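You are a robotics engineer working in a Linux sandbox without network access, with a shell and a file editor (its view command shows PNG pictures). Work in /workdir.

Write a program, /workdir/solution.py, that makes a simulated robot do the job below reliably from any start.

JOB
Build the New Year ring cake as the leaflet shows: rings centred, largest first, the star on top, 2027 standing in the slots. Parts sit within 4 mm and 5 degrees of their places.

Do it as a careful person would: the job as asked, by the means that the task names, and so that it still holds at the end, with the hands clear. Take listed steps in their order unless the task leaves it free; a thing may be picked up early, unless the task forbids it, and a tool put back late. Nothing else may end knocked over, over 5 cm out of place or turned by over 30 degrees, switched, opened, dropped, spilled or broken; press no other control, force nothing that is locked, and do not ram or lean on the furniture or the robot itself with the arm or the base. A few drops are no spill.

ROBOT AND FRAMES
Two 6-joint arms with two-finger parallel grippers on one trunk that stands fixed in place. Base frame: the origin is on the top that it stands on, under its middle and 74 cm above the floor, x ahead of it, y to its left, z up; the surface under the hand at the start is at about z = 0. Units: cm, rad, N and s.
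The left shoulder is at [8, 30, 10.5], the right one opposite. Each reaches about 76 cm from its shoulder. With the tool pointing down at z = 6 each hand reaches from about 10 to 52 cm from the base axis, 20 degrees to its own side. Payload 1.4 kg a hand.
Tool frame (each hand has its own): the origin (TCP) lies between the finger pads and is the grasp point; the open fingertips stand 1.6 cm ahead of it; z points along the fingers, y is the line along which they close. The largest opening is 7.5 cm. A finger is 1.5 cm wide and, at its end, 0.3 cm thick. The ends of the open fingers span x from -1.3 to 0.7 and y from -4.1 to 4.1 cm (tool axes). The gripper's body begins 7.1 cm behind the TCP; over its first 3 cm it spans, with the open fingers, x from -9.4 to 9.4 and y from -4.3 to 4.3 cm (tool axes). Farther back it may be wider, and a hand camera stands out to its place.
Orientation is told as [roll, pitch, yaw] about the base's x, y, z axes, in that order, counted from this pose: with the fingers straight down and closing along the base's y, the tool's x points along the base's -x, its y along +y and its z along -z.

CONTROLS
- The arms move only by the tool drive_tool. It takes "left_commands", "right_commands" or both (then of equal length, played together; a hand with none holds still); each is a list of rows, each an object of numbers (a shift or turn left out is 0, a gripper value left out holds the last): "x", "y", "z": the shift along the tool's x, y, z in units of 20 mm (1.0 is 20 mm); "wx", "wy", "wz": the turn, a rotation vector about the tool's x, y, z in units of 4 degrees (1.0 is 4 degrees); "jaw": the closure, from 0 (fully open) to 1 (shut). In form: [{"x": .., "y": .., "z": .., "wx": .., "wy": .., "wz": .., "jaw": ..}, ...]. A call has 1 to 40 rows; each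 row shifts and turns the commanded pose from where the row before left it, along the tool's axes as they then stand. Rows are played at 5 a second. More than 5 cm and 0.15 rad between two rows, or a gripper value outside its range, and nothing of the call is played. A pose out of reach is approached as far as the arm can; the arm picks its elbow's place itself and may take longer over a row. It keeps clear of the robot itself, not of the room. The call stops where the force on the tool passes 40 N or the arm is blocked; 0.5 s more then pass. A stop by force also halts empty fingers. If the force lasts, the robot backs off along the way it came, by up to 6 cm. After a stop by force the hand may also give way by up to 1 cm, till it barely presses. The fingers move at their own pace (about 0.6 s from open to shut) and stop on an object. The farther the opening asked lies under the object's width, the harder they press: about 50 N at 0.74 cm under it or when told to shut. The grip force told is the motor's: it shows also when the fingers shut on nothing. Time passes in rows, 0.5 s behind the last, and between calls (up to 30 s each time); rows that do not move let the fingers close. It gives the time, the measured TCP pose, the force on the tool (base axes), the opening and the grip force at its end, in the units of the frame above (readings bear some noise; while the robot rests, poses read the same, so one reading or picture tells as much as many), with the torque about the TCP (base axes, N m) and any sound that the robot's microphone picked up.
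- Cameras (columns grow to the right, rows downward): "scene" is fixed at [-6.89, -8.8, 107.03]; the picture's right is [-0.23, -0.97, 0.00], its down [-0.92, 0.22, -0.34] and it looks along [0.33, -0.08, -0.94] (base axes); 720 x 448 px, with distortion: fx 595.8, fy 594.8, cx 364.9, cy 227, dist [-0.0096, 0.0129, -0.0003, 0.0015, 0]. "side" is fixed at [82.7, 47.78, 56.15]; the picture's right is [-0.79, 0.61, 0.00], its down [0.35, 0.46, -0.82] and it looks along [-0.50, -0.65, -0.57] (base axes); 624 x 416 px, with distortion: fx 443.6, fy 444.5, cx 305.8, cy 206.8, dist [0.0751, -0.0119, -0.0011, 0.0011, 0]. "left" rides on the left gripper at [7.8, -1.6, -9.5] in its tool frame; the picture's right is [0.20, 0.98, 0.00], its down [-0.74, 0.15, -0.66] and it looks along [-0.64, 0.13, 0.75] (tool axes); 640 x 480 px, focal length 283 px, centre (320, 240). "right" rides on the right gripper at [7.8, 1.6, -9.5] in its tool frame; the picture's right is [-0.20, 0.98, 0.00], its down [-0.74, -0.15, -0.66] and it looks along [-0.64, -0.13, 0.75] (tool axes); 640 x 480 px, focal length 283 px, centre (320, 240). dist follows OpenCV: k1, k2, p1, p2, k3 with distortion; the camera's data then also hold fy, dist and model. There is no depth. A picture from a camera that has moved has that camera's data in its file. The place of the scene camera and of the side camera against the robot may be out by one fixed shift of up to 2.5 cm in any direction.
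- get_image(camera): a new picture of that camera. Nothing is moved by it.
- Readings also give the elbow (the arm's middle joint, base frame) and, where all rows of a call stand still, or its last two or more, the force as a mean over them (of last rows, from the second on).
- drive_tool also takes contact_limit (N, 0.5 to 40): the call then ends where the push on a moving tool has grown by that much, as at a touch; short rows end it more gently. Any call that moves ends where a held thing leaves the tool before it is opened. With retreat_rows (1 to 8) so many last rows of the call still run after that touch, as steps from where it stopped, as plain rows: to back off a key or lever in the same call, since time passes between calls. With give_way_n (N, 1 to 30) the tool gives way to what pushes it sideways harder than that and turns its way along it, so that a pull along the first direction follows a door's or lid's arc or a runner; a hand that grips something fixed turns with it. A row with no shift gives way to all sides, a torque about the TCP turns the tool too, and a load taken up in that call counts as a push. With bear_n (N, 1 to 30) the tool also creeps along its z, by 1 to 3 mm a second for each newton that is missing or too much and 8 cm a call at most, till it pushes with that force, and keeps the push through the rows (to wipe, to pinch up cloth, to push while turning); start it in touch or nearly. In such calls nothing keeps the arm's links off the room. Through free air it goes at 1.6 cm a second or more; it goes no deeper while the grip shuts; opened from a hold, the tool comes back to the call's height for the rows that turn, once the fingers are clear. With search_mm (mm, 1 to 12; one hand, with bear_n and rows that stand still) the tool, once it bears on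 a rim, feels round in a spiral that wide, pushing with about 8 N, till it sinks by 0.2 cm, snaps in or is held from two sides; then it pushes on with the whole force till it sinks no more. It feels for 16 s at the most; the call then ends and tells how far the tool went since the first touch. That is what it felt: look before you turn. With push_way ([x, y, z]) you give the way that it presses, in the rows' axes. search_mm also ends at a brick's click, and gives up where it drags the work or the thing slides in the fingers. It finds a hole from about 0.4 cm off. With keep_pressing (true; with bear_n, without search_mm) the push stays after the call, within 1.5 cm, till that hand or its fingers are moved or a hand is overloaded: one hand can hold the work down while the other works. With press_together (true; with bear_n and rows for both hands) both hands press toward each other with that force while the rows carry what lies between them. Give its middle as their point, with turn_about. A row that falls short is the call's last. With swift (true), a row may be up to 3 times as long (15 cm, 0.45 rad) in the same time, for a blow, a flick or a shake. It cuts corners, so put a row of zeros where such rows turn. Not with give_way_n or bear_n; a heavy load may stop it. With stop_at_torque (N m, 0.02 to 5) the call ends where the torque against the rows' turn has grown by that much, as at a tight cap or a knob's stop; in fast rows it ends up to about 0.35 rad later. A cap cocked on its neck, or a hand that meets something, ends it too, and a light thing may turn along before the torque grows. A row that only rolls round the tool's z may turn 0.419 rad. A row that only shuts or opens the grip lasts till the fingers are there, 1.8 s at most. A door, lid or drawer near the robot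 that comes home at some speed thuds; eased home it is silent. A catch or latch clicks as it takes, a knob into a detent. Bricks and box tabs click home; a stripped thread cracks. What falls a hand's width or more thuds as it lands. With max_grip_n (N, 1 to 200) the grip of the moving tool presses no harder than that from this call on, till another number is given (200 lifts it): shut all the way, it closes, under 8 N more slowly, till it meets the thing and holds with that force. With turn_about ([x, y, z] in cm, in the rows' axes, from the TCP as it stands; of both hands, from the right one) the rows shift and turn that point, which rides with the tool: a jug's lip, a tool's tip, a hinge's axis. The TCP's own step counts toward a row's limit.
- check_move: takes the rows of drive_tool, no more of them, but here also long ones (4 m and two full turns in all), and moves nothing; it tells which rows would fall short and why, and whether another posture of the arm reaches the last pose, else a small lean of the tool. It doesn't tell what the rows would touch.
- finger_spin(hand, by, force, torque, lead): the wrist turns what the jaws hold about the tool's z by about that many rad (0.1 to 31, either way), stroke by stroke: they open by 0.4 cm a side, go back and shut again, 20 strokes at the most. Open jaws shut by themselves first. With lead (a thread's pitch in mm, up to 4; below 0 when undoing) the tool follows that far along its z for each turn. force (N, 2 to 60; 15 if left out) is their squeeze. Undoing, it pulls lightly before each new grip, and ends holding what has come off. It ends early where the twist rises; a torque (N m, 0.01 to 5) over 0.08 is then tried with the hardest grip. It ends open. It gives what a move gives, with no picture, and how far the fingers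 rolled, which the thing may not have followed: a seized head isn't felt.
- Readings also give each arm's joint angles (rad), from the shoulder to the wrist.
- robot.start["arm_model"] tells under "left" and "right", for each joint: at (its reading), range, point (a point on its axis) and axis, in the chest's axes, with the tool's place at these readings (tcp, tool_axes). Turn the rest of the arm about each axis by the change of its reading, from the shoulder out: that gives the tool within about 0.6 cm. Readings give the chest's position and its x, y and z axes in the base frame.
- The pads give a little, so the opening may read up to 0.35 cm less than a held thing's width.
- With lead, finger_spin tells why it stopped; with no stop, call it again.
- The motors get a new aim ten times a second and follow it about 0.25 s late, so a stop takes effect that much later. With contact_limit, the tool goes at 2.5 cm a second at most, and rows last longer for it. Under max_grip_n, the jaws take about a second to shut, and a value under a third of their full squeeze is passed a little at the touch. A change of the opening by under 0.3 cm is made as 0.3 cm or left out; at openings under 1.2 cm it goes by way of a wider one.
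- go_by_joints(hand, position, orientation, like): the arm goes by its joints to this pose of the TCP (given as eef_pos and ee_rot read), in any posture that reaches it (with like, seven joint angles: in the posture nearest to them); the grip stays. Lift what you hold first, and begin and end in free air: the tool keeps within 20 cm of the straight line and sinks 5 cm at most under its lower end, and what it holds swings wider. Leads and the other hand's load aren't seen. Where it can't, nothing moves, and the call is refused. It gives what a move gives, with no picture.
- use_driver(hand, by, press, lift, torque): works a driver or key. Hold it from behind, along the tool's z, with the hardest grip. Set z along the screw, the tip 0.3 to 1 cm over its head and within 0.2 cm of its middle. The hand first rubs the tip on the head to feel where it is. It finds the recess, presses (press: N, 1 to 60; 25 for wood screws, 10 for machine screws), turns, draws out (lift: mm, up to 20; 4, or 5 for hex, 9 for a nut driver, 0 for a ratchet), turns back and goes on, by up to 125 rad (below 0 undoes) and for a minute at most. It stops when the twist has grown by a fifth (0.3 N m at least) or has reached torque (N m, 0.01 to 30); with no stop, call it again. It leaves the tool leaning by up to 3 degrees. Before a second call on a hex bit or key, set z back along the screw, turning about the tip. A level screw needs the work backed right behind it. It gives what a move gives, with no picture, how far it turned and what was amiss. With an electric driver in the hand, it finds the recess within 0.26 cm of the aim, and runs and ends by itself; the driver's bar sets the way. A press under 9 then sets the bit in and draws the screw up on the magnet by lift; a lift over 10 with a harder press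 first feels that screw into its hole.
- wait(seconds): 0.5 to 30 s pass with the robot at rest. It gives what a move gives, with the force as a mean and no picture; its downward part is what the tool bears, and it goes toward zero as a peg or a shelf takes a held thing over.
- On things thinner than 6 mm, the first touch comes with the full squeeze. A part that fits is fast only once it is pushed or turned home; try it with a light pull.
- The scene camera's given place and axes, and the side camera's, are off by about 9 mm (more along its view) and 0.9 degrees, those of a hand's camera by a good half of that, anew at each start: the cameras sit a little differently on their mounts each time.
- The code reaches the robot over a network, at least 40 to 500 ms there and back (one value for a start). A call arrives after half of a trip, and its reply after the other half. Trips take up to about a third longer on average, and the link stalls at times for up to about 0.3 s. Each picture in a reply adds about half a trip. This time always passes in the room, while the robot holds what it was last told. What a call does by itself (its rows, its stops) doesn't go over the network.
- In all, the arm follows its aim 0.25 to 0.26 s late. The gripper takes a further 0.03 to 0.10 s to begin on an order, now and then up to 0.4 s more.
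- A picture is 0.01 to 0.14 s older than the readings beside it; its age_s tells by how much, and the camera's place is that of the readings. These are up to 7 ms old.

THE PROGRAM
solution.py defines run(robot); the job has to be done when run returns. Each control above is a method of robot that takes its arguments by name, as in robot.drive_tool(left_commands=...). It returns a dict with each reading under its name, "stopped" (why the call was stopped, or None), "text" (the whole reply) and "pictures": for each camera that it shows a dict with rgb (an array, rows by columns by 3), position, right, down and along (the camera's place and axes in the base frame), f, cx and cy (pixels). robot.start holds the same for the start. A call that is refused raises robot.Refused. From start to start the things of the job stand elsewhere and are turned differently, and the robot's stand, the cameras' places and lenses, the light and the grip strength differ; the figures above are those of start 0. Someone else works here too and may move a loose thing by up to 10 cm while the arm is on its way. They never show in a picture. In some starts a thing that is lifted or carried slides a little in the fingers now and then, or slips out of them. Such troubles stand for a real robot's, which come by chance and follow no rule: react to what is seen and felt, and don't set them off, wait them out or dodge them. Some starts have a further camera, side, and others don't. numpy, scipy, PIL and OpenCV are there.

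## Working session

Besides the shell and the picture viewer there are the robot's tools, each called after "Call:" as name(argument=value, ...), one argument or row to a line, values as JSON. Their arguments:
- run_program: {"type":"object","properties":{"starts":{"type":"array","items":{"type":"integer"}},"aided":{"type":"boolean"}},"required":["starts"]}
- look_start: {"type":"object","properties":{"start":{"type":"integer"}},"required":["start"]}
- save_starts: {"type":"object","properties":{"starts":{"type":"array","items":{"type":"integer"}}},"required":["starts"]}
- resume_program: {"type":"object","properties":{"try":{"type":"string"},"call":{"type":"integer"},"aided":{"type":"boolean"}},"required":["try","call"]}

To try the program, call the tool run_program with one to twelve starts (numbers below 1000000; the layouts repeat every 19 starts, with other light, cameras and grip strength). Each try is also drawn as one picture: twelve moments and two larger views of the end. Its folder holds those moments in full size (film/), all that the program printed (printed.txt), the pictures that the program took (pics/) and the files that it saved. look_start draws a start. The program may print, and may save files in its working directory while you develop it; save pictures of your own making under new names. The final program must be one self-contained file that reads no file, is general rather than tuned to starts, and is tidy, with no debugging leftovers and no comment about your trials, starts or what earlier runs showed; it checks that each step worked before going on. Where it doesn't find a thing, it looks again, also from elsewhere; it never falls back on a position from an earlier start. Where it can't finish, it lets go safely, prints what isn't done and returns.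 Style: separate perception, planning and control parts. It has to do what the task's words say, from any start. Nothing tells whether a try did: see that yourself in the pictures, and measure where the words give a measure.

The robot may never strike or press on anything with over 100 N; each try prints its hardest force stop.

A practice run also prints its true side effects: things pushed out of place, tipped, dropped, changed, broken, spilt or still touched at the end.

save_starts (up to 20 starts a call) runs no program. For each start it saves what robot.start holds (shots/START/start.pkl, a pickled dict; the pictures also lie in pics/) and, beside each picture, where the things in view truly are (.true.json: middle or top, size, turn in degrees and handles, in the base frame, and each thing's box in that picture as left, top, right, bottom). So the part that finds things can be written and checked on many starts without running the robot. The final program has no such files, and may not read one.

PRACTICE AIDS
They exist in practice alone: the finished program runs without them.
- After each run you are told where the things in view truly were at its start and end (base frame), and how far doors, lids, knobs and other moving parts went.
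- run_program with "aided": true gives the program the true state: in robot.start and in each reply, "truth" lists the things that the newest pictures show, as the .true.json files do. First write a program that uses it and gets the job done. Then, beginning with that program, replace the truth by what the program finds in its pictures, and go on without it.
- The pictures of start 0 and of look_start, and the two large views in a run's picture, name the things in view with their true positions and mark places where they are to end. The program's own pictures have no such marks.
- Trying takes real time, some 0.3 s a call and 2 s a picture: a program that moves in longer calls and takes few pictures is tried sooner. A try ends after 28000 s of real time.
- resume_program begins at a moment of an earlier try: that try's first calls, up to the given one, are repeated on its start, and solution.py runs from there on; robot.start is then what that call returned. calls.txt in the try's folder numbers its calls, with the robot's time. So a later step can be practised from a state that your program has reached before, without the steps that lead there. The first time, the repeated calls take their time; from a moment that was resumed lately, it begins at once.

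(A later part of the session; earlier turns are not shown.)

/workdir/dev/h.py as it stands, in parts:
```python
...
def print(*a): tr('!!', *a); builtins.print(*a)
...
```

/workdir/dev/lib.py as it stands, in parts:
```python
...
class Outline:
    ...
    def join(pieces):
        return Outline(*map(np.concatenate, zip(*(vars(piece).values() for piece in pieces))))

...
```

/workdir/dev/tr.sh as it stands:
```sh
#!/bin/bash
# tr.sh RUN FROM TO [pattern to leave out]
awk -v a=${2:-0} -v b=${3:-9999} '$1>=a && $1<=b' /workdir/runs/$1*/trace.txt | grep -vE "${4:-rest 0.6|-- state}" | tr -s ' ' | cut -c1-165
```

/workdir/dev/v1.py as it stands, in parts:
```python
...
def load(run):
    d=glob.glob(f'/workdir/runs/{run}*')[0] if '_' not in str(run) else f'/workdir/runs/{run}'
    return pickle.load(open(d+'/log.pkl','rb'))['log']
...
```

```bash
cd /workdir/dev; python3 - <<'E'
import pickle,numpy as np
rows=pickle.load(open('/tmp/rows.pkl','rb'))
for ring in ('16.0','14.8','13.6','12.4','11.2','10.0','8.8','7.6'):
    print(ring)
    for r in sorted([r for r in rows if r['ring']==ring and r['a'][2]<1.15 and np.hypot(*(r['a']-r['b'])[:2])>1 and r['z']],key=lambda r:r['pitch']):
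        foot=np.array([6,30 if r['arm']=='l' else -30])
        print('  ',r['run'],r['arm'],'R%.0f'%np.hypot(*(r['a'][:2]-foot)),'p%.1f'%r['pitch'],'w%.2f>%.2f'%(r['open'][0],r['open'][-1]),' '.join('%.0f'%(10*z) for z in r['z']).replace('-0','0'),'|',r['off'] and round(r['off'],2),*r['ev'])
E
```

```text
16.0
   320 r R48 p-0.5 w1.52>1.39 0 -1 -3 | None DROP
   210 r R47 p-0.4 w1.43>1.36 1 1 1 0 0 | 0.03
   222 r R48 p-0.4 w1.39>1.39 -1 -1 -2 | None DROP
   304 r R49 p-0.4 w1.39>1.29 -2 -3 -4 | None DROP
   307 r R49 p-0.4 w1.48>1.30 -1 -1 0 -1 -2 -2 -3 -4 | 0.14
   309 r R50 p-0.4 w1.46>1.36 1 0 0 0 -1 | 0.22
   313 r R50 p-0.4 w1.38>1.38 -1 -4 | None DROP
   316 r R50 p-0.4 w1.38>1.20 1 -1 -1 -1 -1 | 0.01
   322 r R48 p-0.4 w1.38>1.24 1 -1 -1 -1 -2 -3 -4 | 0.14
   220 l R20 p-0.3 w1.42>1.34 1 1 1 0 0 -1 -1 -1 | 0.14
   226 r R46 p-0.3 w1.41>1.35 0 -1 -1 -1 -1 -2 -2 -2 | 0.06
   315 l R22 p-0.3 w1.40>1.36 1 1 1 1 0 | 0.1
   211 l R18 p-0.2 w1.39>1.39 1 1 -1 -1 0 -1 -1 | 0.04
   215 r R41 p-0.2 w1.44>1.35 2 1 1 0 0 | 0.1
   219 r R44 p-0.2 w1.40>1.33 1 0 0 -1 -1 -1 -2 | 0.09
   223 r R41 p-0.2 w1.40>1.40 1 0 0 0 -1 -1 -2 | 0.04
   310 r R42 p-0.2 w1.39>1.35 2 1 1 0 0 | 0.1
   314 r R43 p-0.2 w1.38>1.38 1 1 0 0 -1 -1 | 0.09
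   319 r R42 p-0.2 w1.43>1.33 1 0 0 0 0 | 0.0
   304 r R40 p-0.0 w1.25>1.19 3 2 2 1 1 1 0 0 | 0.19
14.8
   215 r R55 p-0.6 w1.42>1.21 1 -1 -1 -3 -5 -5 -6 | 0.28
   222 r R52 p-0.6 w1.26>1.25 1 0 0 0 -1 -1 -1 | 0.1
   310 r R56 p-0.6 w1.36>1.27 1 0 0 -1 -2 -2 | 0.14
   222 r R51 p-0.5 w1.36>1.22 -3 -4 -4 -6 | None DROP
   226 r R49 p-0.5 w1.51>1.51 1 | None DROP
   313 r R54 p-0.5 w1.44>1.25 1 -1 -1 -3 -4 -4 -5 -5 | 1.67
   314 r R52 p-0.5 w1.43>1.19 1 0 0 -1 -3 -4 -4 -4 | 0.29
   315 r R40 p-0.5 w1.43>1.36 0 0 0 -1 -2 -2 -3 | 0.3
   316 r R55 p-0.5 w1.44>1.20 0 0 0 -1 -3 -3 -5 -6 | 0.2
   322 r R55 p-0.5 w1.39>1.29 0 -1 -1 -3 -4 -4 | 0.22
   210 r R50 p-0.4 w1.40>1.31 -3 1 0 1 0 -1 | 0.07
   211 r R42 p-0.4 w1.39>1.22 2 1 -1 -2 -4 -4 -4 -4 | 0.26
   220 r R39 p-0.4 w1.48>1.39 0 0 0 0 -1 -2 -3 | 0.22
   223 r R49 p-0.4 w1.36>1.36 1 0 0 0 -1 | 0.04
   226 r R49 p-0.4 w1.43>1.35 1 0 0 0 0 | 0.33
   226 r R49 p-0.4 w1.88>1.88 1 | None DROP
   226 r R50 p-0.4 w1.84>1.84 1 | None DROP
   320 r R51 p-0.4 w1.46>1.34 1 0 0 0 0 | 0.36
   226 r R49 p-0.3 w1.29>1.19 1 0 0 0 0 | 0.11
   307 r R50 p-0.3 w1.48>1.37 1 0 0 0 0 0 -1 -1 | 0.0
   304 r R44 p-0.2 w1.47>1.36 1 1 1 0 -1 -1 -2 -2 | 0.06
   309 r R47 p0.1 w1.39>1.39 0 -3 -2 0 -2 | 0.14
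   319 r R40 p0.1 w1.39>1.36 -2 -3 -3 -3 -4 -5 -5 | 0.0
13.6
   316 r R54 p-0.5 w1.38>1.22 0 -1 -1 -3 -5 -5 -6 -6 | 0.28
   316 r R54 p-0.5 w1.20>1.20 0 0 0 -1 -1 -1 -1 | 0.22
   222 r R49 p-0.4 w1.41>1.18 -3 -3 -3 -3 -6 -6 | None DROP
   304 r R51 p-0.4 w1.44>1.30 1 0 0 -1 -3 -3 -4 -6 | 0.14
   307 r R51 p-0.4 w1.40>1.33 1 0 0 -1 -2 -2 | 0.14
   313 r R52 p-0.4 w1.38>1.34 1 0 0 -1 -1 -3 -3 | 0.16
   313 r R52 p-0.4 w1.44>1.34 0 0 0 0 -1 -2 -1 -2 | 0.24
   320 r R49 p-0.4 w1.47>1.33 1 1 1 1 0 | 0.2
   322 r R52 p-0.4 w1.45>1.34 1 -1 -1 -2 -4 -4 -5 | 0.22
   210 r R46 p-0.3 w1.38>1.38 1 1 1 0 -1 -2 -2 | 0.16
   309 r R53 p-0.3 w1.43>1.33 1 1 0 0 0 | 0.1
   315 l R36 p-0.3 w1.46>1.36 1 1 1 0 0 0 0 -1 | 0.32
   315 l R36 p-0.3 w1.24>1.21 2 1 1 1 0 0 0 | 0.1
   211 l R31 p-0.2 w1.43>1.36 2 0 1 0 0 -1 0 0 | 0.04
   215 r R42 p-0.2 w1.46>1.31 2 1 1 1 1 1 | 0.14
   220 l R34 p-0.2 w1.44>1.41 2 1 1 1 0 0 | 0.1
   223 r R42 p-0.2 w1.43>1.40 1 0 0 -1 -1 | 0.12
   226 r R45 p-0.2 w1.43>1.35 2 0 1 0 0 -1 | 0.17
   310 r R44 p-0.2 w1.40>1.40 2 1 1 -1 -1 | 0.1
   314 r R44 p-0.2 w1.49>1.35 1 0 0 0 0 0 -1 | 0.17
   319 r R42 p-0.2 w1.43>1.33 -1 -2 -2 -2 -3 | 0.0
   219 r R46 p-0.1 w1.47>1.31 -1 -2 -2 -2 -2 -2 -2 -2 | 0.22
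12.4
   220 r R28 p-0.4 w1.44>1.33 1 0 1 0 -1 -2 | 0.1
   315 r R29 p-0.4 w1.43>1.30 0 0 0 0 -1 -2 -3 -3 | 0.0
   211 r R31 p-0.3 w1.50>1.22 2 1 -2 -2 -4 -4 -5 -6 | 0.16
   222 r R34 p-0.2 w1.47>1.39 2 1 2 1 1 | 0.14
   226 r R31 p-0.2 w1.43>1.41 2 2 2 0 0 -1 -1 | 0.11
   210 r R32 p-0.1 w1.43>1.33 2 2 2 1 -1 | 0.12
   215 r R38 p-0.1 w1.48>1.37 2 1 1 1 1 1 | 0.1
   304 r R25 p-0.1 w1.48>1.34 1 0 1 0 -1 -1 -1 | 0.16
   307 r R32 p-0.1 w1.40>1.26 0 -1 -1 -1 0 0 | 0.1
   309 r R29 p-0.1 w1.43>1.39 2 1 1 0 0 -1 -1 | 0.2
   310 r R39 p-0.1 w1.46>1.44 2 2 2 1 0 | 0.14
   313 r R36 p-0.1 w1.44>1.34 1 0 0 -1 -2 -2 -2 | 0.13
   313 r R35 p-0.1 w1.41>1.41 2 1 1 0 -1 0 -1 -2 | 0.2
   316 r R39 p-0.1 w1.44>1.36 1 0 0 -1 -1 -2 | 0.21
   319 r R22 p-0.1 w1.39>1.39 2 0 0 0 -1 -1 | 0.1
   320 r R33 p-0.1 w1.36>1.36 2 1 1 1 1 1 1 1 | 0.1
   322 r R38 p-0.1 w1.46>1.33 1 0 0 0 -1 -1 | 0.0
   219 r R35 p-0.0 w1.47>1.33 1 0 0 1 1 | 0.09
   223 r R31 p-0.0 w1.46>1.36 2 1 -2 -2 -2 | 0.06
   314 r R34 p-0.0 w1.46>1.38 1 1 1 1 0 | 0.11
11.2
   220 r R20 p-0.5 w1.48>1.32 0 0 0 0 0 1 1 1 | 0.36
   315 r R21 p-0.5 w1.43>1.36 0 0 0 -1 -1 -2 | 0.2
   211 r R23 p-0.4 w1.39>1.39 1 1 1 0 0 0 -1 -2 | 0.11
   307 r R40 p-0.3 w1.44>1.40 0 0 0 0 0 | 0.14
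   210 r R37 p-0.2 w1.43>1.36 2 1 1 1 0 0 0 | 0.07
   222 r R37 p-0.2 w1.44>1.42 2 1 2 1 1 | 0.1
   226 r R36 p-0.2 w1.47>1.40 2 1 2 1 1 0 0 | 0.04
   309 r R33 p-0.2 w1.39>1.39 1 0 0 1 1 | 0.1
   313 r R44 p-0.2 w1.28>0.83 1 1 1 1 0 0 | 0.13  ring is not where it was
   322 r R41 p-0.2 w1.46>1.31 1 0 0 0 0 1 1 1 | 0.2
   215 r R41 p-0.1 w1.40>1.33 0 -1 0 -1 -1 | 0.14
   310 r R42 p-0.1 w1.48>1.40 2 2 2 2 2 | 0.0
   316 r R40 p-0.1 w1.42>1.40 1 1 1 1 0 0 -1 -2 | 0.1
   316 r R44 p-0.1 w1.46>1.40 1 1 1 1 0 0 0 0 | 0.23
   319 r R35 p-0.1 w1.43>1.39 2 1 1 1 0 | 0.0
   320 r R44 p-0.1 w1.27>1.17 2 2 2 2 2 2 2 2 | 0.2
   219 r R43 p-0.0 w1.36>1.36 1 1 2 2 2 2 | 0.03
   223 r R37 p-0.0 w1.43>1.43 2 1 1 1 0 | 0.06
   314 r R42 p-0.0 w1.38>1.35 0 0 0 0 0 0 | 0.11
   304 r R35 p0.1 w1.51>1.40 1 0 0 0 0 | 0.11
10.0
   222 r R61 p-0.7 w1.38>1.36 0 -1 -1 -1 | None he right arm cannot reach
   304 r R63 p-0.7 w1.43>1.32 0 -3 -3 -3 -4 -4 -5 -5 | 0.14
   309 r R65 p-0.7 w1.43>1.43 0 -2 | None DROP
   309 r R63 p-0.7 w1.26>1.29 0 0 0 0 1 1 1 1 | 0.1
   316 r R65 p-0.7 w1.48>1.12 0 -1 -1 -5 -5 -5 -6 | 0.09
   320 r R62 p-0.7 w1.43>1.40 0 -3 | None DROP
   322 r R63 p-0.7 w1.39>1.38 0 -4 | None DROP
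   322 r R63 p-0.7 w1.41>1.24 0 -6 -8 | None DROP
   210 r R59 p-0.6 w1.43>1.31 0 -1 -2 -3 -3 -3 | 0.24
   222 r R56 p-0.6 w1.42>1.34 1 1 1 0 -2 -2 | 0.1
   226 r R58 p-0.6 w1.41>1.27 1 -2 -1 -2 -2 | 0.17
   320 r R58 p-0.6 w1.47>1.35 1 0 -1 -2 -3 -3 | 0.1
   215 r R54 p-0.5 w1.42>1.31 1 0 0 -1 -1 -1 | 0.0
   219 r R58 p-0.5 w1.38>1.38 0 -1 -1 -1 -1 | 0.11
   223 r R55 p-0.5 w1.40>1.24 -2 -6 -6 -6 -7 | None DROP
   307 r R56 p-0.5 w1.40>1.37 0 0 0 0 0 | 0.1
   310 r R56 p-0.5 w1.46>1.46 1 0 0 0 0 0 | 0.1
   314 r R56 p-0.5 w1.49>1.38 1 -1 -1 0 0 | 0.03
   319 r R55 p-0.5 w1.46>1.16 -1 -3 -3 -4 -5 -6 -6 | 0.1
   211 l R37 p-0.3 w1.46>1.43 1 0 0 0 0 | 0.16
   220 l R39 p-0.3 w1.44>1.41 1 0 0 0 0 0 0 | 0.14
   315 l R36 p-0.3 w1.43>1.36 0 0 0 0 0 0 0 0 | 0.0
   307 l R46 p0.1 w1.48>1.33 0 -2 -3 -3 -2 | 32.87
8.8
   220 l R20 p-0.3 w1.46>1.45 1 1 2 3 | 0.32
   315 l R22 p-0.3 w1.49>1.36 1 1 2 2 2 2 2 | 0.22
   210 r R47 p-0.2 w1.43>1.43 2 2 2 2 | 0.03
   211 l R18 p-0.2 w1.43>1.43 2 2 2 2 2 2 2 | 0.06
   215 r R41 p-0.2 w1.40>1.40 2 2 3 2 2 | 0.2
   222 r R48 p-0.2 w1.38>1.38 0 0 1 1 1 1 1 | 0.0
   226 r R46 p-0.2 w1.44>1.43 1 1 3 3 | 0.11
   304 r R49 p-0.2 w1.46>1.44 2 1 2 2 2 | 0.06
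   307 r R49 p-0.2 w1.44>1.44 1 0 2 2 | 0.0
   309 r R50 p-0.2 w1.39>1.39 -1 -1 0 0 | 0.0
   310 r R42 p-0.2 w1.36>1.36 1 1 2 2 | 0.1
   316 r R50 p-0.2 w1.46>1.46 1 1 1 2 2 2 2 | 0.19
   319 r R42 p-0.2 w1.50>1.43 1 1 3 3 | 0.1
   320 r R48 p-0.2 w1.50>1.40 2 1 2 2 2 | 0.2
   219 r R44 p-0.1 w1.45>1.45 -1 -2 -1 -1 | 0.11
   223 r R42 p-0.1 w1.40>1.40 2 2 2 2 | 0.04
   314 r R43 p-0.1 w1.43>1.43 1 1 2 2 2 | 0.03
7.6
   310 r R56 p-0.5 w1.44>1.43 -1 -1 -1 -1 | 0.1
   211 r R42 p-0.4 w1.46>1.43 1 1 1 1 2 2 | 0.11
   215 r R55 p-0.4 w1.46>1.44 1 1 1 1 1 1 | 0.14
   220 r R38 p-0.4 w1.38>1.38 0 0 1 1 1 | 0.0
   222 r R51 p-0.4 w1.42>1.42 1 1 1 1 | 0.1
   315 r R40 p-0.4 w1.46>1.43 1 1 1 1 1 | 0.2
   314 r R52 p-0.3 w1.46>1.46 1 0 0 1 1 1 1 | 0.2
   316 r R55 p-0.3 w1.36>1.36 0 0 1 1 1 | 0.13
   210 r R50 p-0.2 w1.38>1.38 2 2 2 2 2 | 0.1
   219 r R53 p-0.2 w1.27>1.27 -2 -2 -1 -1 | None he right arm cannot reach
   219 r R51 p-0.2 w1.15>1.15 1 0 2 2 | 0.17
   223 r R49 p-0.2 w1.46>1.46 -2 -3 -2 -2 | 0.04
   226 r R49 p-0.2 w1.23>1.24 0 0 0 1 | 0.04
   304 r R44 p-0.2 w1.41>1.41 1 1 1 1 1 | 0.06
   307 r R50 p-0.2 w1.48>1.37 0 0 1 1 | 0.14
   309 r R47 p-0.2 w1.46>1.46 2 2 | None DROP
   309 r R47 p-0.2 w1.36>1.36 1 1 2 2 | 0.0
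   319 r R40 p-0.2 w1.50>1.36 -1 -2 0 0 0 | 0.1
   320 r R51 p-0.2 w1.44>1.43 0 0 0 1 | 0.1
```

```bash
cd /workdir; dev/tr.sh 054_start309 860 1440 'xxxx' | grep -vE 'figure|seat  |-- state' | awk '$1<965 || $1>1180' | head -90
```

```text
 862 #127 held 0.88 4.32/4 [ 0.06 0.02 -0.16 -0.01 -0.02 -0. 0.87] err [-0.17 -0.11 -0.31] T0/1 
 868 #128 held 0.84 4.32/4 [ 0.04 0.02 -0.15 -0. -0.01 -0. 0.87] err [ 0.16 -0.06 -0.36] T0/1 OFF [-0.1 0.1] z2.2 T1 Y30
 868 seat [ 0.02 -0.04 -0.04] board 0.92/60
 874 #129 held 0.79 4.32/4 [ 0.01 0.02 -0.11 -0. -0. -0. 0.87] err [ 0.09 -0.12 -0.29] T0/1 OFF [0.1 0.1] z0.3 T1 Y30
 874 seat [ 0.04 -0.04 -0.03] board 0.87/54
 879 #130 held 0.81 4.28/4 [-0.02 0.03 -0.09 0.01 0. -0. 0.87] err [ 0.09 -0.2 -0.14] T0/1 OFF [0.1 0.1] z0.7 T1 Y30
 879 seat [ 0.06 -0.09 0.04] board 0.88/51
 883 #131 held 0.76 4.32/4 [-0.04 0.03 -0.07 0.01 0. -0. 0.87] err [ 0.13 -0.23 -0.19] T0/1 OFF [-0.1 0.1] z0.4 T1 Y30
 883 seat [ 0.04 -0.12 -0.01] board 0.89/55
 883 tip 0.43 hover 0.20
 889 #132 rest 0.5 0.85/114 step [ 0.02 0.01 -0.28] err [ 0.16 -0.22 -0.28] T0/0 OFF [-0.1 0.1] z0.0 T0 Y30
 889 stacked 5.2 0.78/104 [ 0.1 -0.02] err [ 0.03 -0.1 -0. ] T0/0
 889 stacked 6.4 0.59/49 [-0.05 0.02] err [ 0.06 -0.1 -0. ] T0/0
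 889 judged [-0.07 0. 0. ] board 0.85/62
 889 the star right cost 1.9 width 4.3 pitch -0.4 [28.07 -1.48 0.53] -> [ 46.14 -19.87 14.2 ]
 894 #133 rest 1.5 0.78/141 step [-0.02 -0. -0.02] err [0.14 0.08 0.06] T0/0 
 898 #134 rest 0.4 0.78/139 step [-0.03 -0.07 0.01] err [0.1 0.01 0.07] T0/0 
 902 lowered to -0.39 [1. 2. 3.2]
 905 #135 held 0.79 4.25/13 [ 0.08 0.03 0.39 -0.01 0. -0. 1. ] err [0.13 0. 0.07] T0/1 
 908 #136 held 0.82 4.25/12 [ 0.09 0.03 0.39 -0.01 0. -0.01 1. ] err [ 0.16 -0.03 0.08] T0/1 
 914 #137 held 0.76 4.25/12 [ 0.05 0.06 0.25 -0.07 -0.01 -0.02 1. ] err [ 0.16 -0.26 -0.12] T4/4 OFF [-0.3 0.1] z2.4 T4 Y1
 914 #137 rest 0.2 0.70/93 step [ 0.04 -0.02 -0.19] err [ 0.15 -0.28 -0.22] T0/0 
 914 seat [ 0.05 -0.18 -0.22] board 0.90/45
 918 #138 held 0.76 4.25/12 [ 0.06 0.06 0.25 -0.07 0.01 -0.02 1. ] err [ 0.08 -0.15 -0. ] T0/1 OFF [-0.1 0. ] z1.2 T1 Y1
 918 #138 rest 0.2 0.57/75 step [-0.01 -0.02 -0.15] err [ 0.1 -0.23 -0.12] T0/0 
 918 seat [ 0. -0.14 -0.12] board 0.87/46
 921 lowered to 1.60 [10.1 2.3 7.4]
 921 #139 held 0.79 4.25/12 [ 0.06 0.06 0.25 -0.07 0.01 -0.02 1. ] err [ 0.14 -0.11 -0.03] T0/1 OFF [-0.2 -0.1] z1.2 T1 Y1
 927 #140 held 0.69 4.25/12 [ 0.7 -0.03 -0.1 -0.06 0.1 0.01 1. ] err [ 0.59 -0.11 -0.44] T5/0 OFF [-0.7 -0.1] z1.8 T0 Y1
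 927 #140 rest 0.2 0.56/75 step [-0.04 0.02 -0.14] err [ 0.07 -0.16 -0.13] T0/0 
 927 seat [-0.03 -0.06 -0.13] board 0.87/46
 932 #141 held 0.67 4.25/11 [ 0.68 -0.04 -0.09 -0.05 0.1 0.02 1. ] err [ 0.6 -0.13 -0.33] T0/5 OFF [-0.6 0.1] z1.4 T5 Y-1
 932 #141 rest 0.2 0.60/79 step [-0.08 0.01 -0.11] err [ 0.06 -0.14 -0.07] T0/0 
 932 seat [-0.04 -0.04 -0.07] board 0.95/37
 939 lowered to 0.01 [4.2 2.3 2.9]
 939 #142 held 0.70 4.25/11 [ 0.67 -0.04 -0.08 -0.05 0.1 0.02 1. ] err [ 0.57 -0.14 -0.35] T0/6 OFF [-0.7 0.1] z-0.1 T6 Y-1
 939 #143 held 0.69 4.25/11 [ 0.66 -0.04 -0.08 -0.05 0.1 0.03 1. ] err [ 0.56 -0.14 -0.34] T0/6 OFF [-0.7 0.1] z-0.1 T6 Y-1
 939 seat [ 0.09 -0.06 -0.01] board 0.93/38
 944 #144 held 0.69 4.25/12 [ 0.66 -0.04 -0.06 -0.05 0.1 0.03 1. ] err [ 0.57 -0.12 -0.4 ] T0/6 OFF [-0.5 0.1] z0.1 T6 Y-2
 944 seat [ 0.1 -0.04 -0.01] board 0.93/39
 950 #145 rest 0.5 0.87/153 step [-0.27 -0.05 -0.17] err [ 0.19 -0.18 -0.13] T0/0 OFF [-0.4 0.1] z-0.1 T0 Y-3
 950 judged [-0.3 0.03 -0.2 ] board 0.93/39
 959 #146 rest 1.5 0.72/64 step [ 0.25 0.07 -0.01] err [0.12 0.24 0.14] T1/0 
 962 #147 rest 0.4 0.49/47 step [-0.07 -0.1 -0.06] err [0.1 0.14 0.08] T0/0 
 962 #147 rest 0.8 0.65/62 step [-0.13 -0.26 -0.17] err [ 0.07 0.03 -0.03] T0/0 
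1188 inspected #187 16.0:0.24 14.8:0.12 13.6:0.09 12.4:0.18 11.2:0.09 10.0:0.10 8.8:0.03 7.6:0.02 6.4:0.07 5.2:0.58 star:0.32 2:0.01 0:0.06 2:0.03 7:0.16
1188 the star right cost 11.4 width 4.3 pitch -0.4 [ 45.83 -19.85 13.97] -> [ 31.64 -43.89 0.4 ]
1212 #188 rest 1.5 0.89/158 step [ 0.1 -0.2 0.01] err [ 0.18 -0.28 -0.17] T0/0 
1216 #189 rest 0.4 0.86/159 step [-0.06 0.08 0.07] err [ 0.1 -0.18 -0.1 ] T0/0 
1223 lowered to -0.15 [ 2.7 -0.2 3.2]
1225 #190 held 0.84 4.25/14 [-0.09 0.03 0.14 -0. -0.01 0. 1. ] err [ 0.1 -0.19 -0.12] T0/0 
1228 #191 held 0.75 4.25/13 [-0.09 0.03 0.14 -0. -0.01 0. 1. ] err [ 0.08 -0.1 -0.11] T0/0 
1234 #192 held 0.70 4.25/14 [-0.08 0.02 0.13 -0. -0.01 0.01 1. ] err [-0.26 -0.1 -0.11] T0/1 OFF [-14.4 -23.7] z-10.8 T1 Y-31
1241 #193 held 0.72 4.25/14 [-0.07 0.02 0.13 -0. -0.01 0.01 1. ] err [-0.23 -0.11 -0.08] T0/1 OFF [-14.4 -23.8] z-12.2 T1 Y-31
1250 lowered to 0.68 [-0.2 -0.7 5.2]
1255 #194 rest 0.5 0.79/143 step [ 0.02 -0.01 -0.09] err [-0.25 -0.14 -0.14] T0/0 OFF [-14.3 -23.8] z-13.8 T0 Y-31
1255 judged [-14.43 -24.04 -13.89] board 0.92/46
1255 the 5.2 cm ring right cost 1.0 width 5.2 pitch -0.3 [ 45.63 -19.59 13.8 ] -> [ 46.14 -19.87 13.8 ]
1259 #195 rest 1.5 0.80/105 step [ 0.2 -0.2 -0.2] err [ 0.1 -0.03 -0.2 ] T0/0 
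1259 stacked 5.2 0.74/98 [ 0.09 -0.02] err [-0. 0. -0.] T0/0
1259 stacked 6.4 0.66/54 [-0.03 0.03] err [ 0.03 -0.07 -0. ] T0/0
1268 #196 rest 0.4 0.72/94 step [-0. -0.02 -0.16] err [ 0.06 -0.05 -0.19] T0/0 
1268 stacked 5.2 0.71/91 [ 0.12 -0.02] err [-0.01 -0.03 -0. ] T0/0
1268 stacked 6.4 0.55/44 [0.06 0.05] err [ 0.12 -0.02 -0. ] T0/0
1273 lowered to -0.01 [5. 1.2 2.9]
1277 #197 held 0.76 4.49/3 [ 0.07 -0.05 -0.08 -0.01 -0.02 -0. 0.89] err [ 0.02 -0.17 -0.09] T0/0 OFF [-0.5 0.3] z0.0 T0 Y30
1277 #198 held 0.75 4.49/3 [ 0.07 -0.05 -0.09 -0. -0.02 -0. 0.89] err [ 0.01 -0.17 -0.09] T0/0 OFF [-0.5 0.3] z0.0 T0 Y30
1277 seat [ 0.07 -0.09 0. ] board 0.86/54
1282 #199 held 0.90 4.49/2 [ 0.08 -0.05 -0.08 -0. -0.02 -0. 0.89] err [-0.03 -0.27 -0.06] T1/1 OFF [0.1 0.2] z0.2 T1 Y30
1282 seat [ 0.04 -0.13 0.05] board 0.87/52
1282 tip 0.52 hover 0.20
1288 #200 rest 0.5 0.83/111 step [ 0.15 -0.03 -0.26] err [ 0.11 -0.2 -0.22] T0/0 OFF [0.1 0.1] z0.0 T0 Y30
1288 stacked 5.2 0.80/107 [-0.09 0.02] err [ 0.01 -0.06 -0. ] T0/0
1288 stacked 6.4 0.59/47 [-0.03 -0.01] err [ 0.04 -0.1 -0. ] T0/0
1288 judged [0.11 0.04 0. ] board 0.86/59
1288 the star right cost 1.7 width 4.3 pitch -0.4 [ 31.71 -43.92 0.31] -> [ 46.14 -19.87 14.2 ]
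1293 #201 rest 1.5 0.78/142 step [ 0.02 -0.07 -0.04] err [-0.23 -0.21 -0.18] T0/0 
1298 #202 rest 0.4 0.80/146 step [-0.07 0.03 0.06] err [-0.3 -0.16 -0.12] T0/0 
1305 lowered to 0.04 [0.4 1.3 1.6]
1308 #203 held 0.77 4.25/13 [ 0.1 0.01 -0.01 0.01 0. 0.02 1. ] err [-0.24 -0.09 -0.18] T0/1 
1311 #204 held 0.74 4.25/13 [ 0.11 0.01 -0.01 0.01 -0. 0.02 1. ] err [-0.16 -0.1 -0.09] T0/1 
1317 #205 held 0.83 4.25/13 [ 0.11 0.02 -0.02 0.01 -0. 0.02 1. ] err [ 0.17 -0.13 -0.07] T0/1 OFF [0. 0.3] z3.2 T1 Y-1
1317 #205 rest 0.2 0.75/100 step [ 0.03 0.03 -0.18] err [ 0.11 -0.1 -0.2 ] T0/0 
1317 seat [ 0.21 -0. -0.2 ] board 0.93/42
1324 #206 held 0.77 4.25/13 [ 0.12 0.02 -0.02 0.01 0.01 0.02 1. ] err [ 0.16 -0.16 -0.11] T1/1 OFF [-0.2 0.2] z0.6 T1 Y-1
1324 #206 rest 0.2 0.49/65 step [-0.06 0.03 -0.14] err [ 0.02 -0.11 -0.14] T0/0 
1324 seat [ 0.08 -0.09 -0. ] board 0.91/48
1329 #207 held 0.79 4.25/13 [ 0.12 0.02 -0.02 0.01 0.01 0.01 1. ] err [ 0.14 -0.18 -0.18] T0/1 OFF [0. 0.1] z1.7 T1 Y-1
1329 #207 rest 0.2 0.64/85 step [-0.03 -0. -0.14] err [ 0.04 -0.15 -0.19] T0/0 
1329 seat [ 0.14 -0.05 -0.19] board 0.91/43
```

```bash
cd /workdir; cat src/10_geometry.py | sed -n 1,133p; cat dev/drop.py; cat dev/ed.py; cp -r src /tmp/src_batchB
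```

```text
"""Builds the New Year ring cake: ten rings, largest first, the star, then 2027.

Lengths are in cm and angles in rad. A pose is a 4 x 4 matrix; most functions also take
stacks of poses. The file has five parts: geometry, models, perception, planning, control.
"""
import copy
import itertools
from dataclasses import dataclass, replace
from functools import cache, cached_property

import cv2
import numpy as np
from scipy.optimize import least_squares
from scipy.spatial import ConvexHull
from scipy.spatial.transform import Rotation

# ======================================================================================
# Geometry
# ======================================================================================

UP = np.array([0.0, 0.0, 1.0])
FINGERS_DOWN = np.diag([-1.0, 1.0, -1.0, 1.0])


def shift(x=0.0, y=0.0, z=0.0):
    x, y, z = np.broadcast_arrays(x, y, z)
    pose = np.tile(np.eye(4), x.shape + (1, 1))
    pose[..., :3, 3] = np.stack([x, y, z], -1)
    return pose


def turn(axis, angle):
    """The pose turned about the x, y or z axis."""
    i, j = {"x": (1, 2), "y": (2, 0), "z": (0, 1)}[axis]
    pose = np.tile(np.eye(4), np.shape(angle) + (1, 1))
    pose[..., i, i] = pose[..., j, j] = np.cos(angle)
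    pose[..., j, i] = np.sin(angle)
    pose[..., i, j] = -np.sin(angle)
    return pose


def upright(x, y, z=0.0, yaw=0.0):
    return shift(x, y, z) @ turn("z", yaw)


def from_step(step):
    """The pose for six numbers: a shift and a rotation vector."""
    step = np.array(step, float)
    pose = shift(step[..., 0], step[..., 1], step[..., 2])
    turned = Rotation.from_rotvec(step[..., 3:].reshape(-1, 3)).as_matrix()
    pose[..., :3, :3] = turned.reshape(step.shape[:-1] + (3, 3))
    return pose


def to_step(pose):
    vector = Rotation.from_matrix(pose[..., :3, :3].reshape(-1, 3, 3)).as_rotvec()
    return np.concatenate([pose[..., :3, 3], vector.reshape(pose.shape[:-2] + (3,))], -1)


def inverse(pose):
    result = np.zeros_like(pose)
    result[..., :3, :3] = np.swapaxes(pose[..., :3, :3], -1, -2)
    result[..., :3, 3:] = -result[..., :3, :3] @ pose[..., :3, 3:]
    result[..., 3, 3] = 1.0
    return result


def apply(pose, points):
    """One point or a list of points, taken from the pose's frame to the outer one."""
    points = np.asarray(points, float)
    if points.ndim == 1:
        return pose[..., :3, :3] @ points + pose[..., :3, 3]
    return points @ np.swapaxes(pose[..., :3, :3], -1, -2) + pose[..., None, :3, 3]


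def origin(pose):
    return pose[..., :3, 3]


def yaw_of(pose):
    return np.arctan2(pose[..., 1, 0], pose[..., 0, 0])


def tilt_of(pose):
    return np.arccos(np.clip(pose[..., 2, 2], -1.0, 1.0))


def levelled(pose, z):
    return upright(pose[0, 3], pose[1, 3], z, yaw_of(pose))


def length(vectors):
    return np.linalg.norm(vectors, axis=-1)


def unit(vectors):
    return vectors / (length(vectors)[..., None] + 1e-12)


def wrap(angle):
    return (angle + np.pi) % (2 * np.pi) - np.pi


def extent(steps):
    """The size of each step in cm, with a turn counted as a shift that takes as long."""
    return np.maximum(length(steps[..., :3]), 32 * length(steps[..., 3:]))


def circle(count):
    angle = np.linspace(0, 2 * np.pi, count, endpoint=False)
    return np.stack([np.cos(angle), np.sin(angle), 0 * angle], -1)


def grid(*axes):
    """All combinations of the given values, one array for each axis."""
    return [values.ravel() for values in np.meshgrid(*axes, indexing="ij")]


def span(half, step):
    count = int(np.ceil(half / step - 1e-9))
    return np.arange(-count, count + 1) * step


def spots_about(middle, radius, step):
    offsets = np.stack(grid(span(radius, step), span(radius, step), (0.0,)), -1)
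    return middle + offsets[length(offsets) <= radius]


def between(start, goal, shares):
    """Poses on the straight way from start to goal."""
    return start @ from_step(np.outer(shares, to_step(inverse(start) @ goal)))


# practice only: lets parts fall on purpose, to exercise the recovery
_rng = {}
_carry = Handling.carry
def carry(self, tool):
    p = self.part; r = _rng.setdefault('r', np.random.default_rng(DROP['seed']))
    if getattr(p, 'drops', 0) < DROP.get('each', 1) and r.random() < DROP.get(type(p).__name__, 0) and getattr(p, 'level', 9) >= DROP.get('level', 0):
        p.drops = getattr(p, 'drops', 0) + 1; CUR['drop'] = r.uniform(*DROP.get('span', (0.15, 0.95)))
    _carry(self, tool)
Handling.carry = carry
_play = Arm.play
def play(self, rows, **options):
    share = CUR.pop('drop', None)
    if share is None: return _play(self, rows, **options)
    k = int(share * (len(rows) - 2)); n = len(rows); rows = [dict(r) for r in rows[:k + 2]]; rows[k]['jaw'] = jaw_for(self.opening + 1.0)
    _play(self, rows, max_grip_n=200.0); self.holding = False; self.anchor(self.readings)
    self.note(self.robot.wait(seconds=1.0)); t = true_of(CUR['part'])
    tr('   DROPPED in row %d/%d at' % (k, n), origin(self.tool), t and (t['centre'], t['yaw'], t['tilt']))
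    raise Trouble('let fall')
Arm.play = play
def edit(path, *pairs):
    path='/workdir/'+path
    s=open(path).read()
    for a,b in pairs:
        assert s.count(a)>=1, (path,a)
        s=s.replace(a,b)
    open(path,'w').write(s)
def cut(path,a,b,new):
    path='/workdir/'+path
    s=open(path).read();i=s.index(a);j=s.index(b,i) if b else len(s)
    open(path,'w').write(s[:i]+new+s[j:])
```

```bash
cd /workdir; grep -E -- '-- state' runs/054_start315/trace.txt | head -8; grep -E -- '-- state|inspected' runs/054_start316/trace.txt | head -14;  grep -E -- '-- state' runs/054_start314/trace.txt | head -5; cat src/42_board.py
```

```text
  14 -- state 0 call 5
 175 -- state 1 call 61
 225 -- state 2 call 88
 296 -- state 3 call 124
 345 -- state 4 call 147
 390 -- state 5 call 158
 450 -- state 6 call 192
 509 -- state 7 call 231
  15 -- state 0 call 5
 176 -- state 1 call 60
 237 -- state 2 call 90
 312 -- state 3 call 132
 347 -- state 4 call 153
 377    inspected #53 16.0:LOST 14.8:LOST
 377 -- state 5 call 161
 391 -- state 6 call 165
 415    inspected #57 16.0:0.08 14.8:0.19
 415 -- state 7 call 169
 483 -- state 8 call 207
 516    inspected #72 16.0:0.09 14.8:0.64 13.6:0.26
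 516 -- state 9 call 215
 589 -- state 10 call 253
  13 -- state 0 call 5
 189 -- state 1 call 65
 240 -- state 2 call 99
 296 -- state 3 call 140
 340 -- state 4 call 181
# ======================================================================================
# Perception: the fingers and the board
# ======================================================================================

WORKPLACE = np.array([30.0, 0.0, 0.0])
REACH = 85.0


class FingerModel:
    """The silhouettes of both open fingers in the tool frame."""

    roughness = 0.4
    EDGES = (("tip", "nail", 2, (0, 0, 1)), ("nail", "knee", 8, (0, 1, 0)),
             ("knee", "shoulder", 16, (0, 1, 0)), ("tip", "heel", 5, (0, -1, 0)),
             ("heel", "back", 16, (0, -1, 0)))

    def __init__(self, opening):
        self.opening = opening

    def outline(self, eye):
        pieces = []
        for sign, (start, end, count, outward) in itertools.product((-1, 1), self.EDGES):
            ends = (np.array([FINGER[start], FINGER[end]]) + (0, self.opening / 2, 0))
            pieces.append(Outline.line(*ends * (1, sign, 1), np.multiply(outward, (1, sign, 1)),
                                       count))
        return Outline.join(pieces)

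    def edges(self, view, pose, outline, pixels, normals, reach):
        offsets, size = find_steps(view, view.brightness, pixels, normals, reach)
        return offsets, size > 0.05


def measure_mount(pictures, side, opening):
    """The camera's pose in the tool frame, from the fingers as it sees them in every picture."""
    blend = dict(pictures[0], rgb=np.mean([picture["rgb"] for picture in pictures], 0))
    view = View(blend, nominal_mount(side))
    model = FingerModel(opening)
    shifts = shift(*grid(span(1.8, 0.15), span(1.8, 0.15), span(1.8, 0.3)))
    scores = contrast(view, np.minimum(view.brightness, 0.55), model.outline(None), shifts, 0.15)
    fit = fit_outline(view, model, from_step, [1.0] * 3 + [0.008] * 3, (6, 4, 3, 2, 2),
                      to_step(shifts[scores.argmax()]))
    return inverse(fit.pose) @ view.pose, fit.share


class BoardModel:
    """The slate board with its gold disc, and with so many rings hiding a part of it."""

    roughness = 0.35

    def __init__(self, rings=0):
        self.levels = np.arange(rings)
        spots = np.stack(grid(np.arange(-8.0, 12.0), np.arange(-10.0, 11.0, 2.0), (BOARD_TOP,)), -1)
        self.slate = spots[np.hypot(spots[:, 0] - DISC_AHEAD, spots[:, 1]) > DISC_RADIUS + 0.8]

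    def in_sight(self, eye, points):
        heights = DISC_TOP + (self.levels + 0.6) * RING_HEIGHT
        shares = (heights[:, None] - points[:, 2]) / (eye[2] - points[:, 2])
        crossings = points + shares[..., None] * (eye - points) - (DISC_AHEAD, 0, 0)
        return (length(crossings[..., :2]) > 8.3 - 0.6 * self.levels[:, None]).all(0)

    def outline(self, eye):
        radial = circle(120)
        pieces = [Outline(radial * DISC_RADIUS + (DISC_AHEAD, 0, BOARD_TOP + 0.08),
                          np.cross(UP, radial), -radial)]
        for outward in circle(4):
            middle = outward * (*BOARD_HALF, 0)
            half = np.cross(UP, outward) * (*BOARD_HALF, 0)
            if (eye - middle) @ outward < 0:
                middle = middle + BOARD_TOP * UP
            else:
                middle = middle + (BOARD_TOP - 0.87) * UP
            pieces.append(Outline.line(middle - half, middle + half, outward, 40, 0.02))
        outline = Outline.join(pieces)
        return outline[self.in_sight(eye, outline.points)]

    def edges(self, view, pose, outline, pixels, normals, reach):
        image, least = (view.glow, 0.025) if reach < 5 else (view.warmth, 0.05)
        offsets, size = find_steps(view, image, pixels, normals, reach)
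        return offsets, size > least

    def score(self, view, outline, poses):
        eye = apply(inverse(poses[0]), view.eye)
        slate = view.pixels(apply(poses, self.slate[self.in_sight(eye, self.slate)]))
        return (mean_shown(view, slate, view.nearest(view.slate, slate))
                - contrast(view, view.slate, outline, poses, 0.8))


def measure_board(view, board, rings, shift_doubt, turn_doubt):
    """The board's pose as a view has it whose own pose is in so much doubt."""
    def place(values):
        return view.pose @ from_step(values) @ inverse(view.pose) @ board

    model, spread = BoardModel(rings), np.repeat([shift_doubt, turn_doubt], 3)
    if shift_doubt < 0.5:
        return fit_outline(view, model, place, spread, (5, 3, 2))
    return fit_outline(view, model, around(place(*search([view], model, place, spread))),
                       [3.0] * 3 + [0.1] * 3, (12, 8, 4, 3, 2))


def find_board(view):
    """The board's pose as a fixed camera has it, or None."""
    model, spots = BoardModel(), spots_about(WORKPLACE, REACH, 1.0)
    radial = circle(24)
    disc = Outline(radial * DISC_RADIUS + BOARD_TOP * UP, np.cross(UP, radial), -radial)
    poses = shift(*spots.T)
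    scores = (contrast(view, view.golden, disc, poses, 1.0, (-0.5, 0.5))
              - contrast(view, view.slate, disc, poses, 1.0))
    poses = poses[scores.argmax()] @ headings(90, shift(-DISC_AHEAD))
    board = poses[model.score(view, model.outline(100 * UP), poses).argmax()]
    fit = fit_outline(view, model, around(board), [2.0, 2.0, 3.0, 0.015, 0.015, 0.1],
                      (8, 6, 4, 3, 2, 2))
    return fit.pose if fit.sound else None


def fit_calibration(foot, side, shots, opening, board):
    """An arm's calibration from joint readings with pictures of the board, or None."""
    def sighting(shot, doubt):
        readings, picture = shot
        view = View(picture, calibration.camera(readings))
        view.hide_hand(calibration.tool(readings), opening)
        return view, measure_board(view, board, 0, doubt, doubt / 30)

    if not shots:
        return None
    mount, share = measure_mount([picture for _, picture in shots], side, opening)
    calibration = Calibration(foot, mount)
    for shot in sorted(shots, key=lambda shot: -sighting(shot, 2.0)[1].count):
        view, fit = sighting(shot, 1.0 if calibration.sightings else 2.0)
        if fit.share > 0.7 and fit.count > 60:
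            calibration.learn(shot[0], board @ inverse(fit.pose) @ view.pose, board, fit.covariance)
    return calibration if share > 0.4 and len(calibration.sightings) >= 5 else None
```

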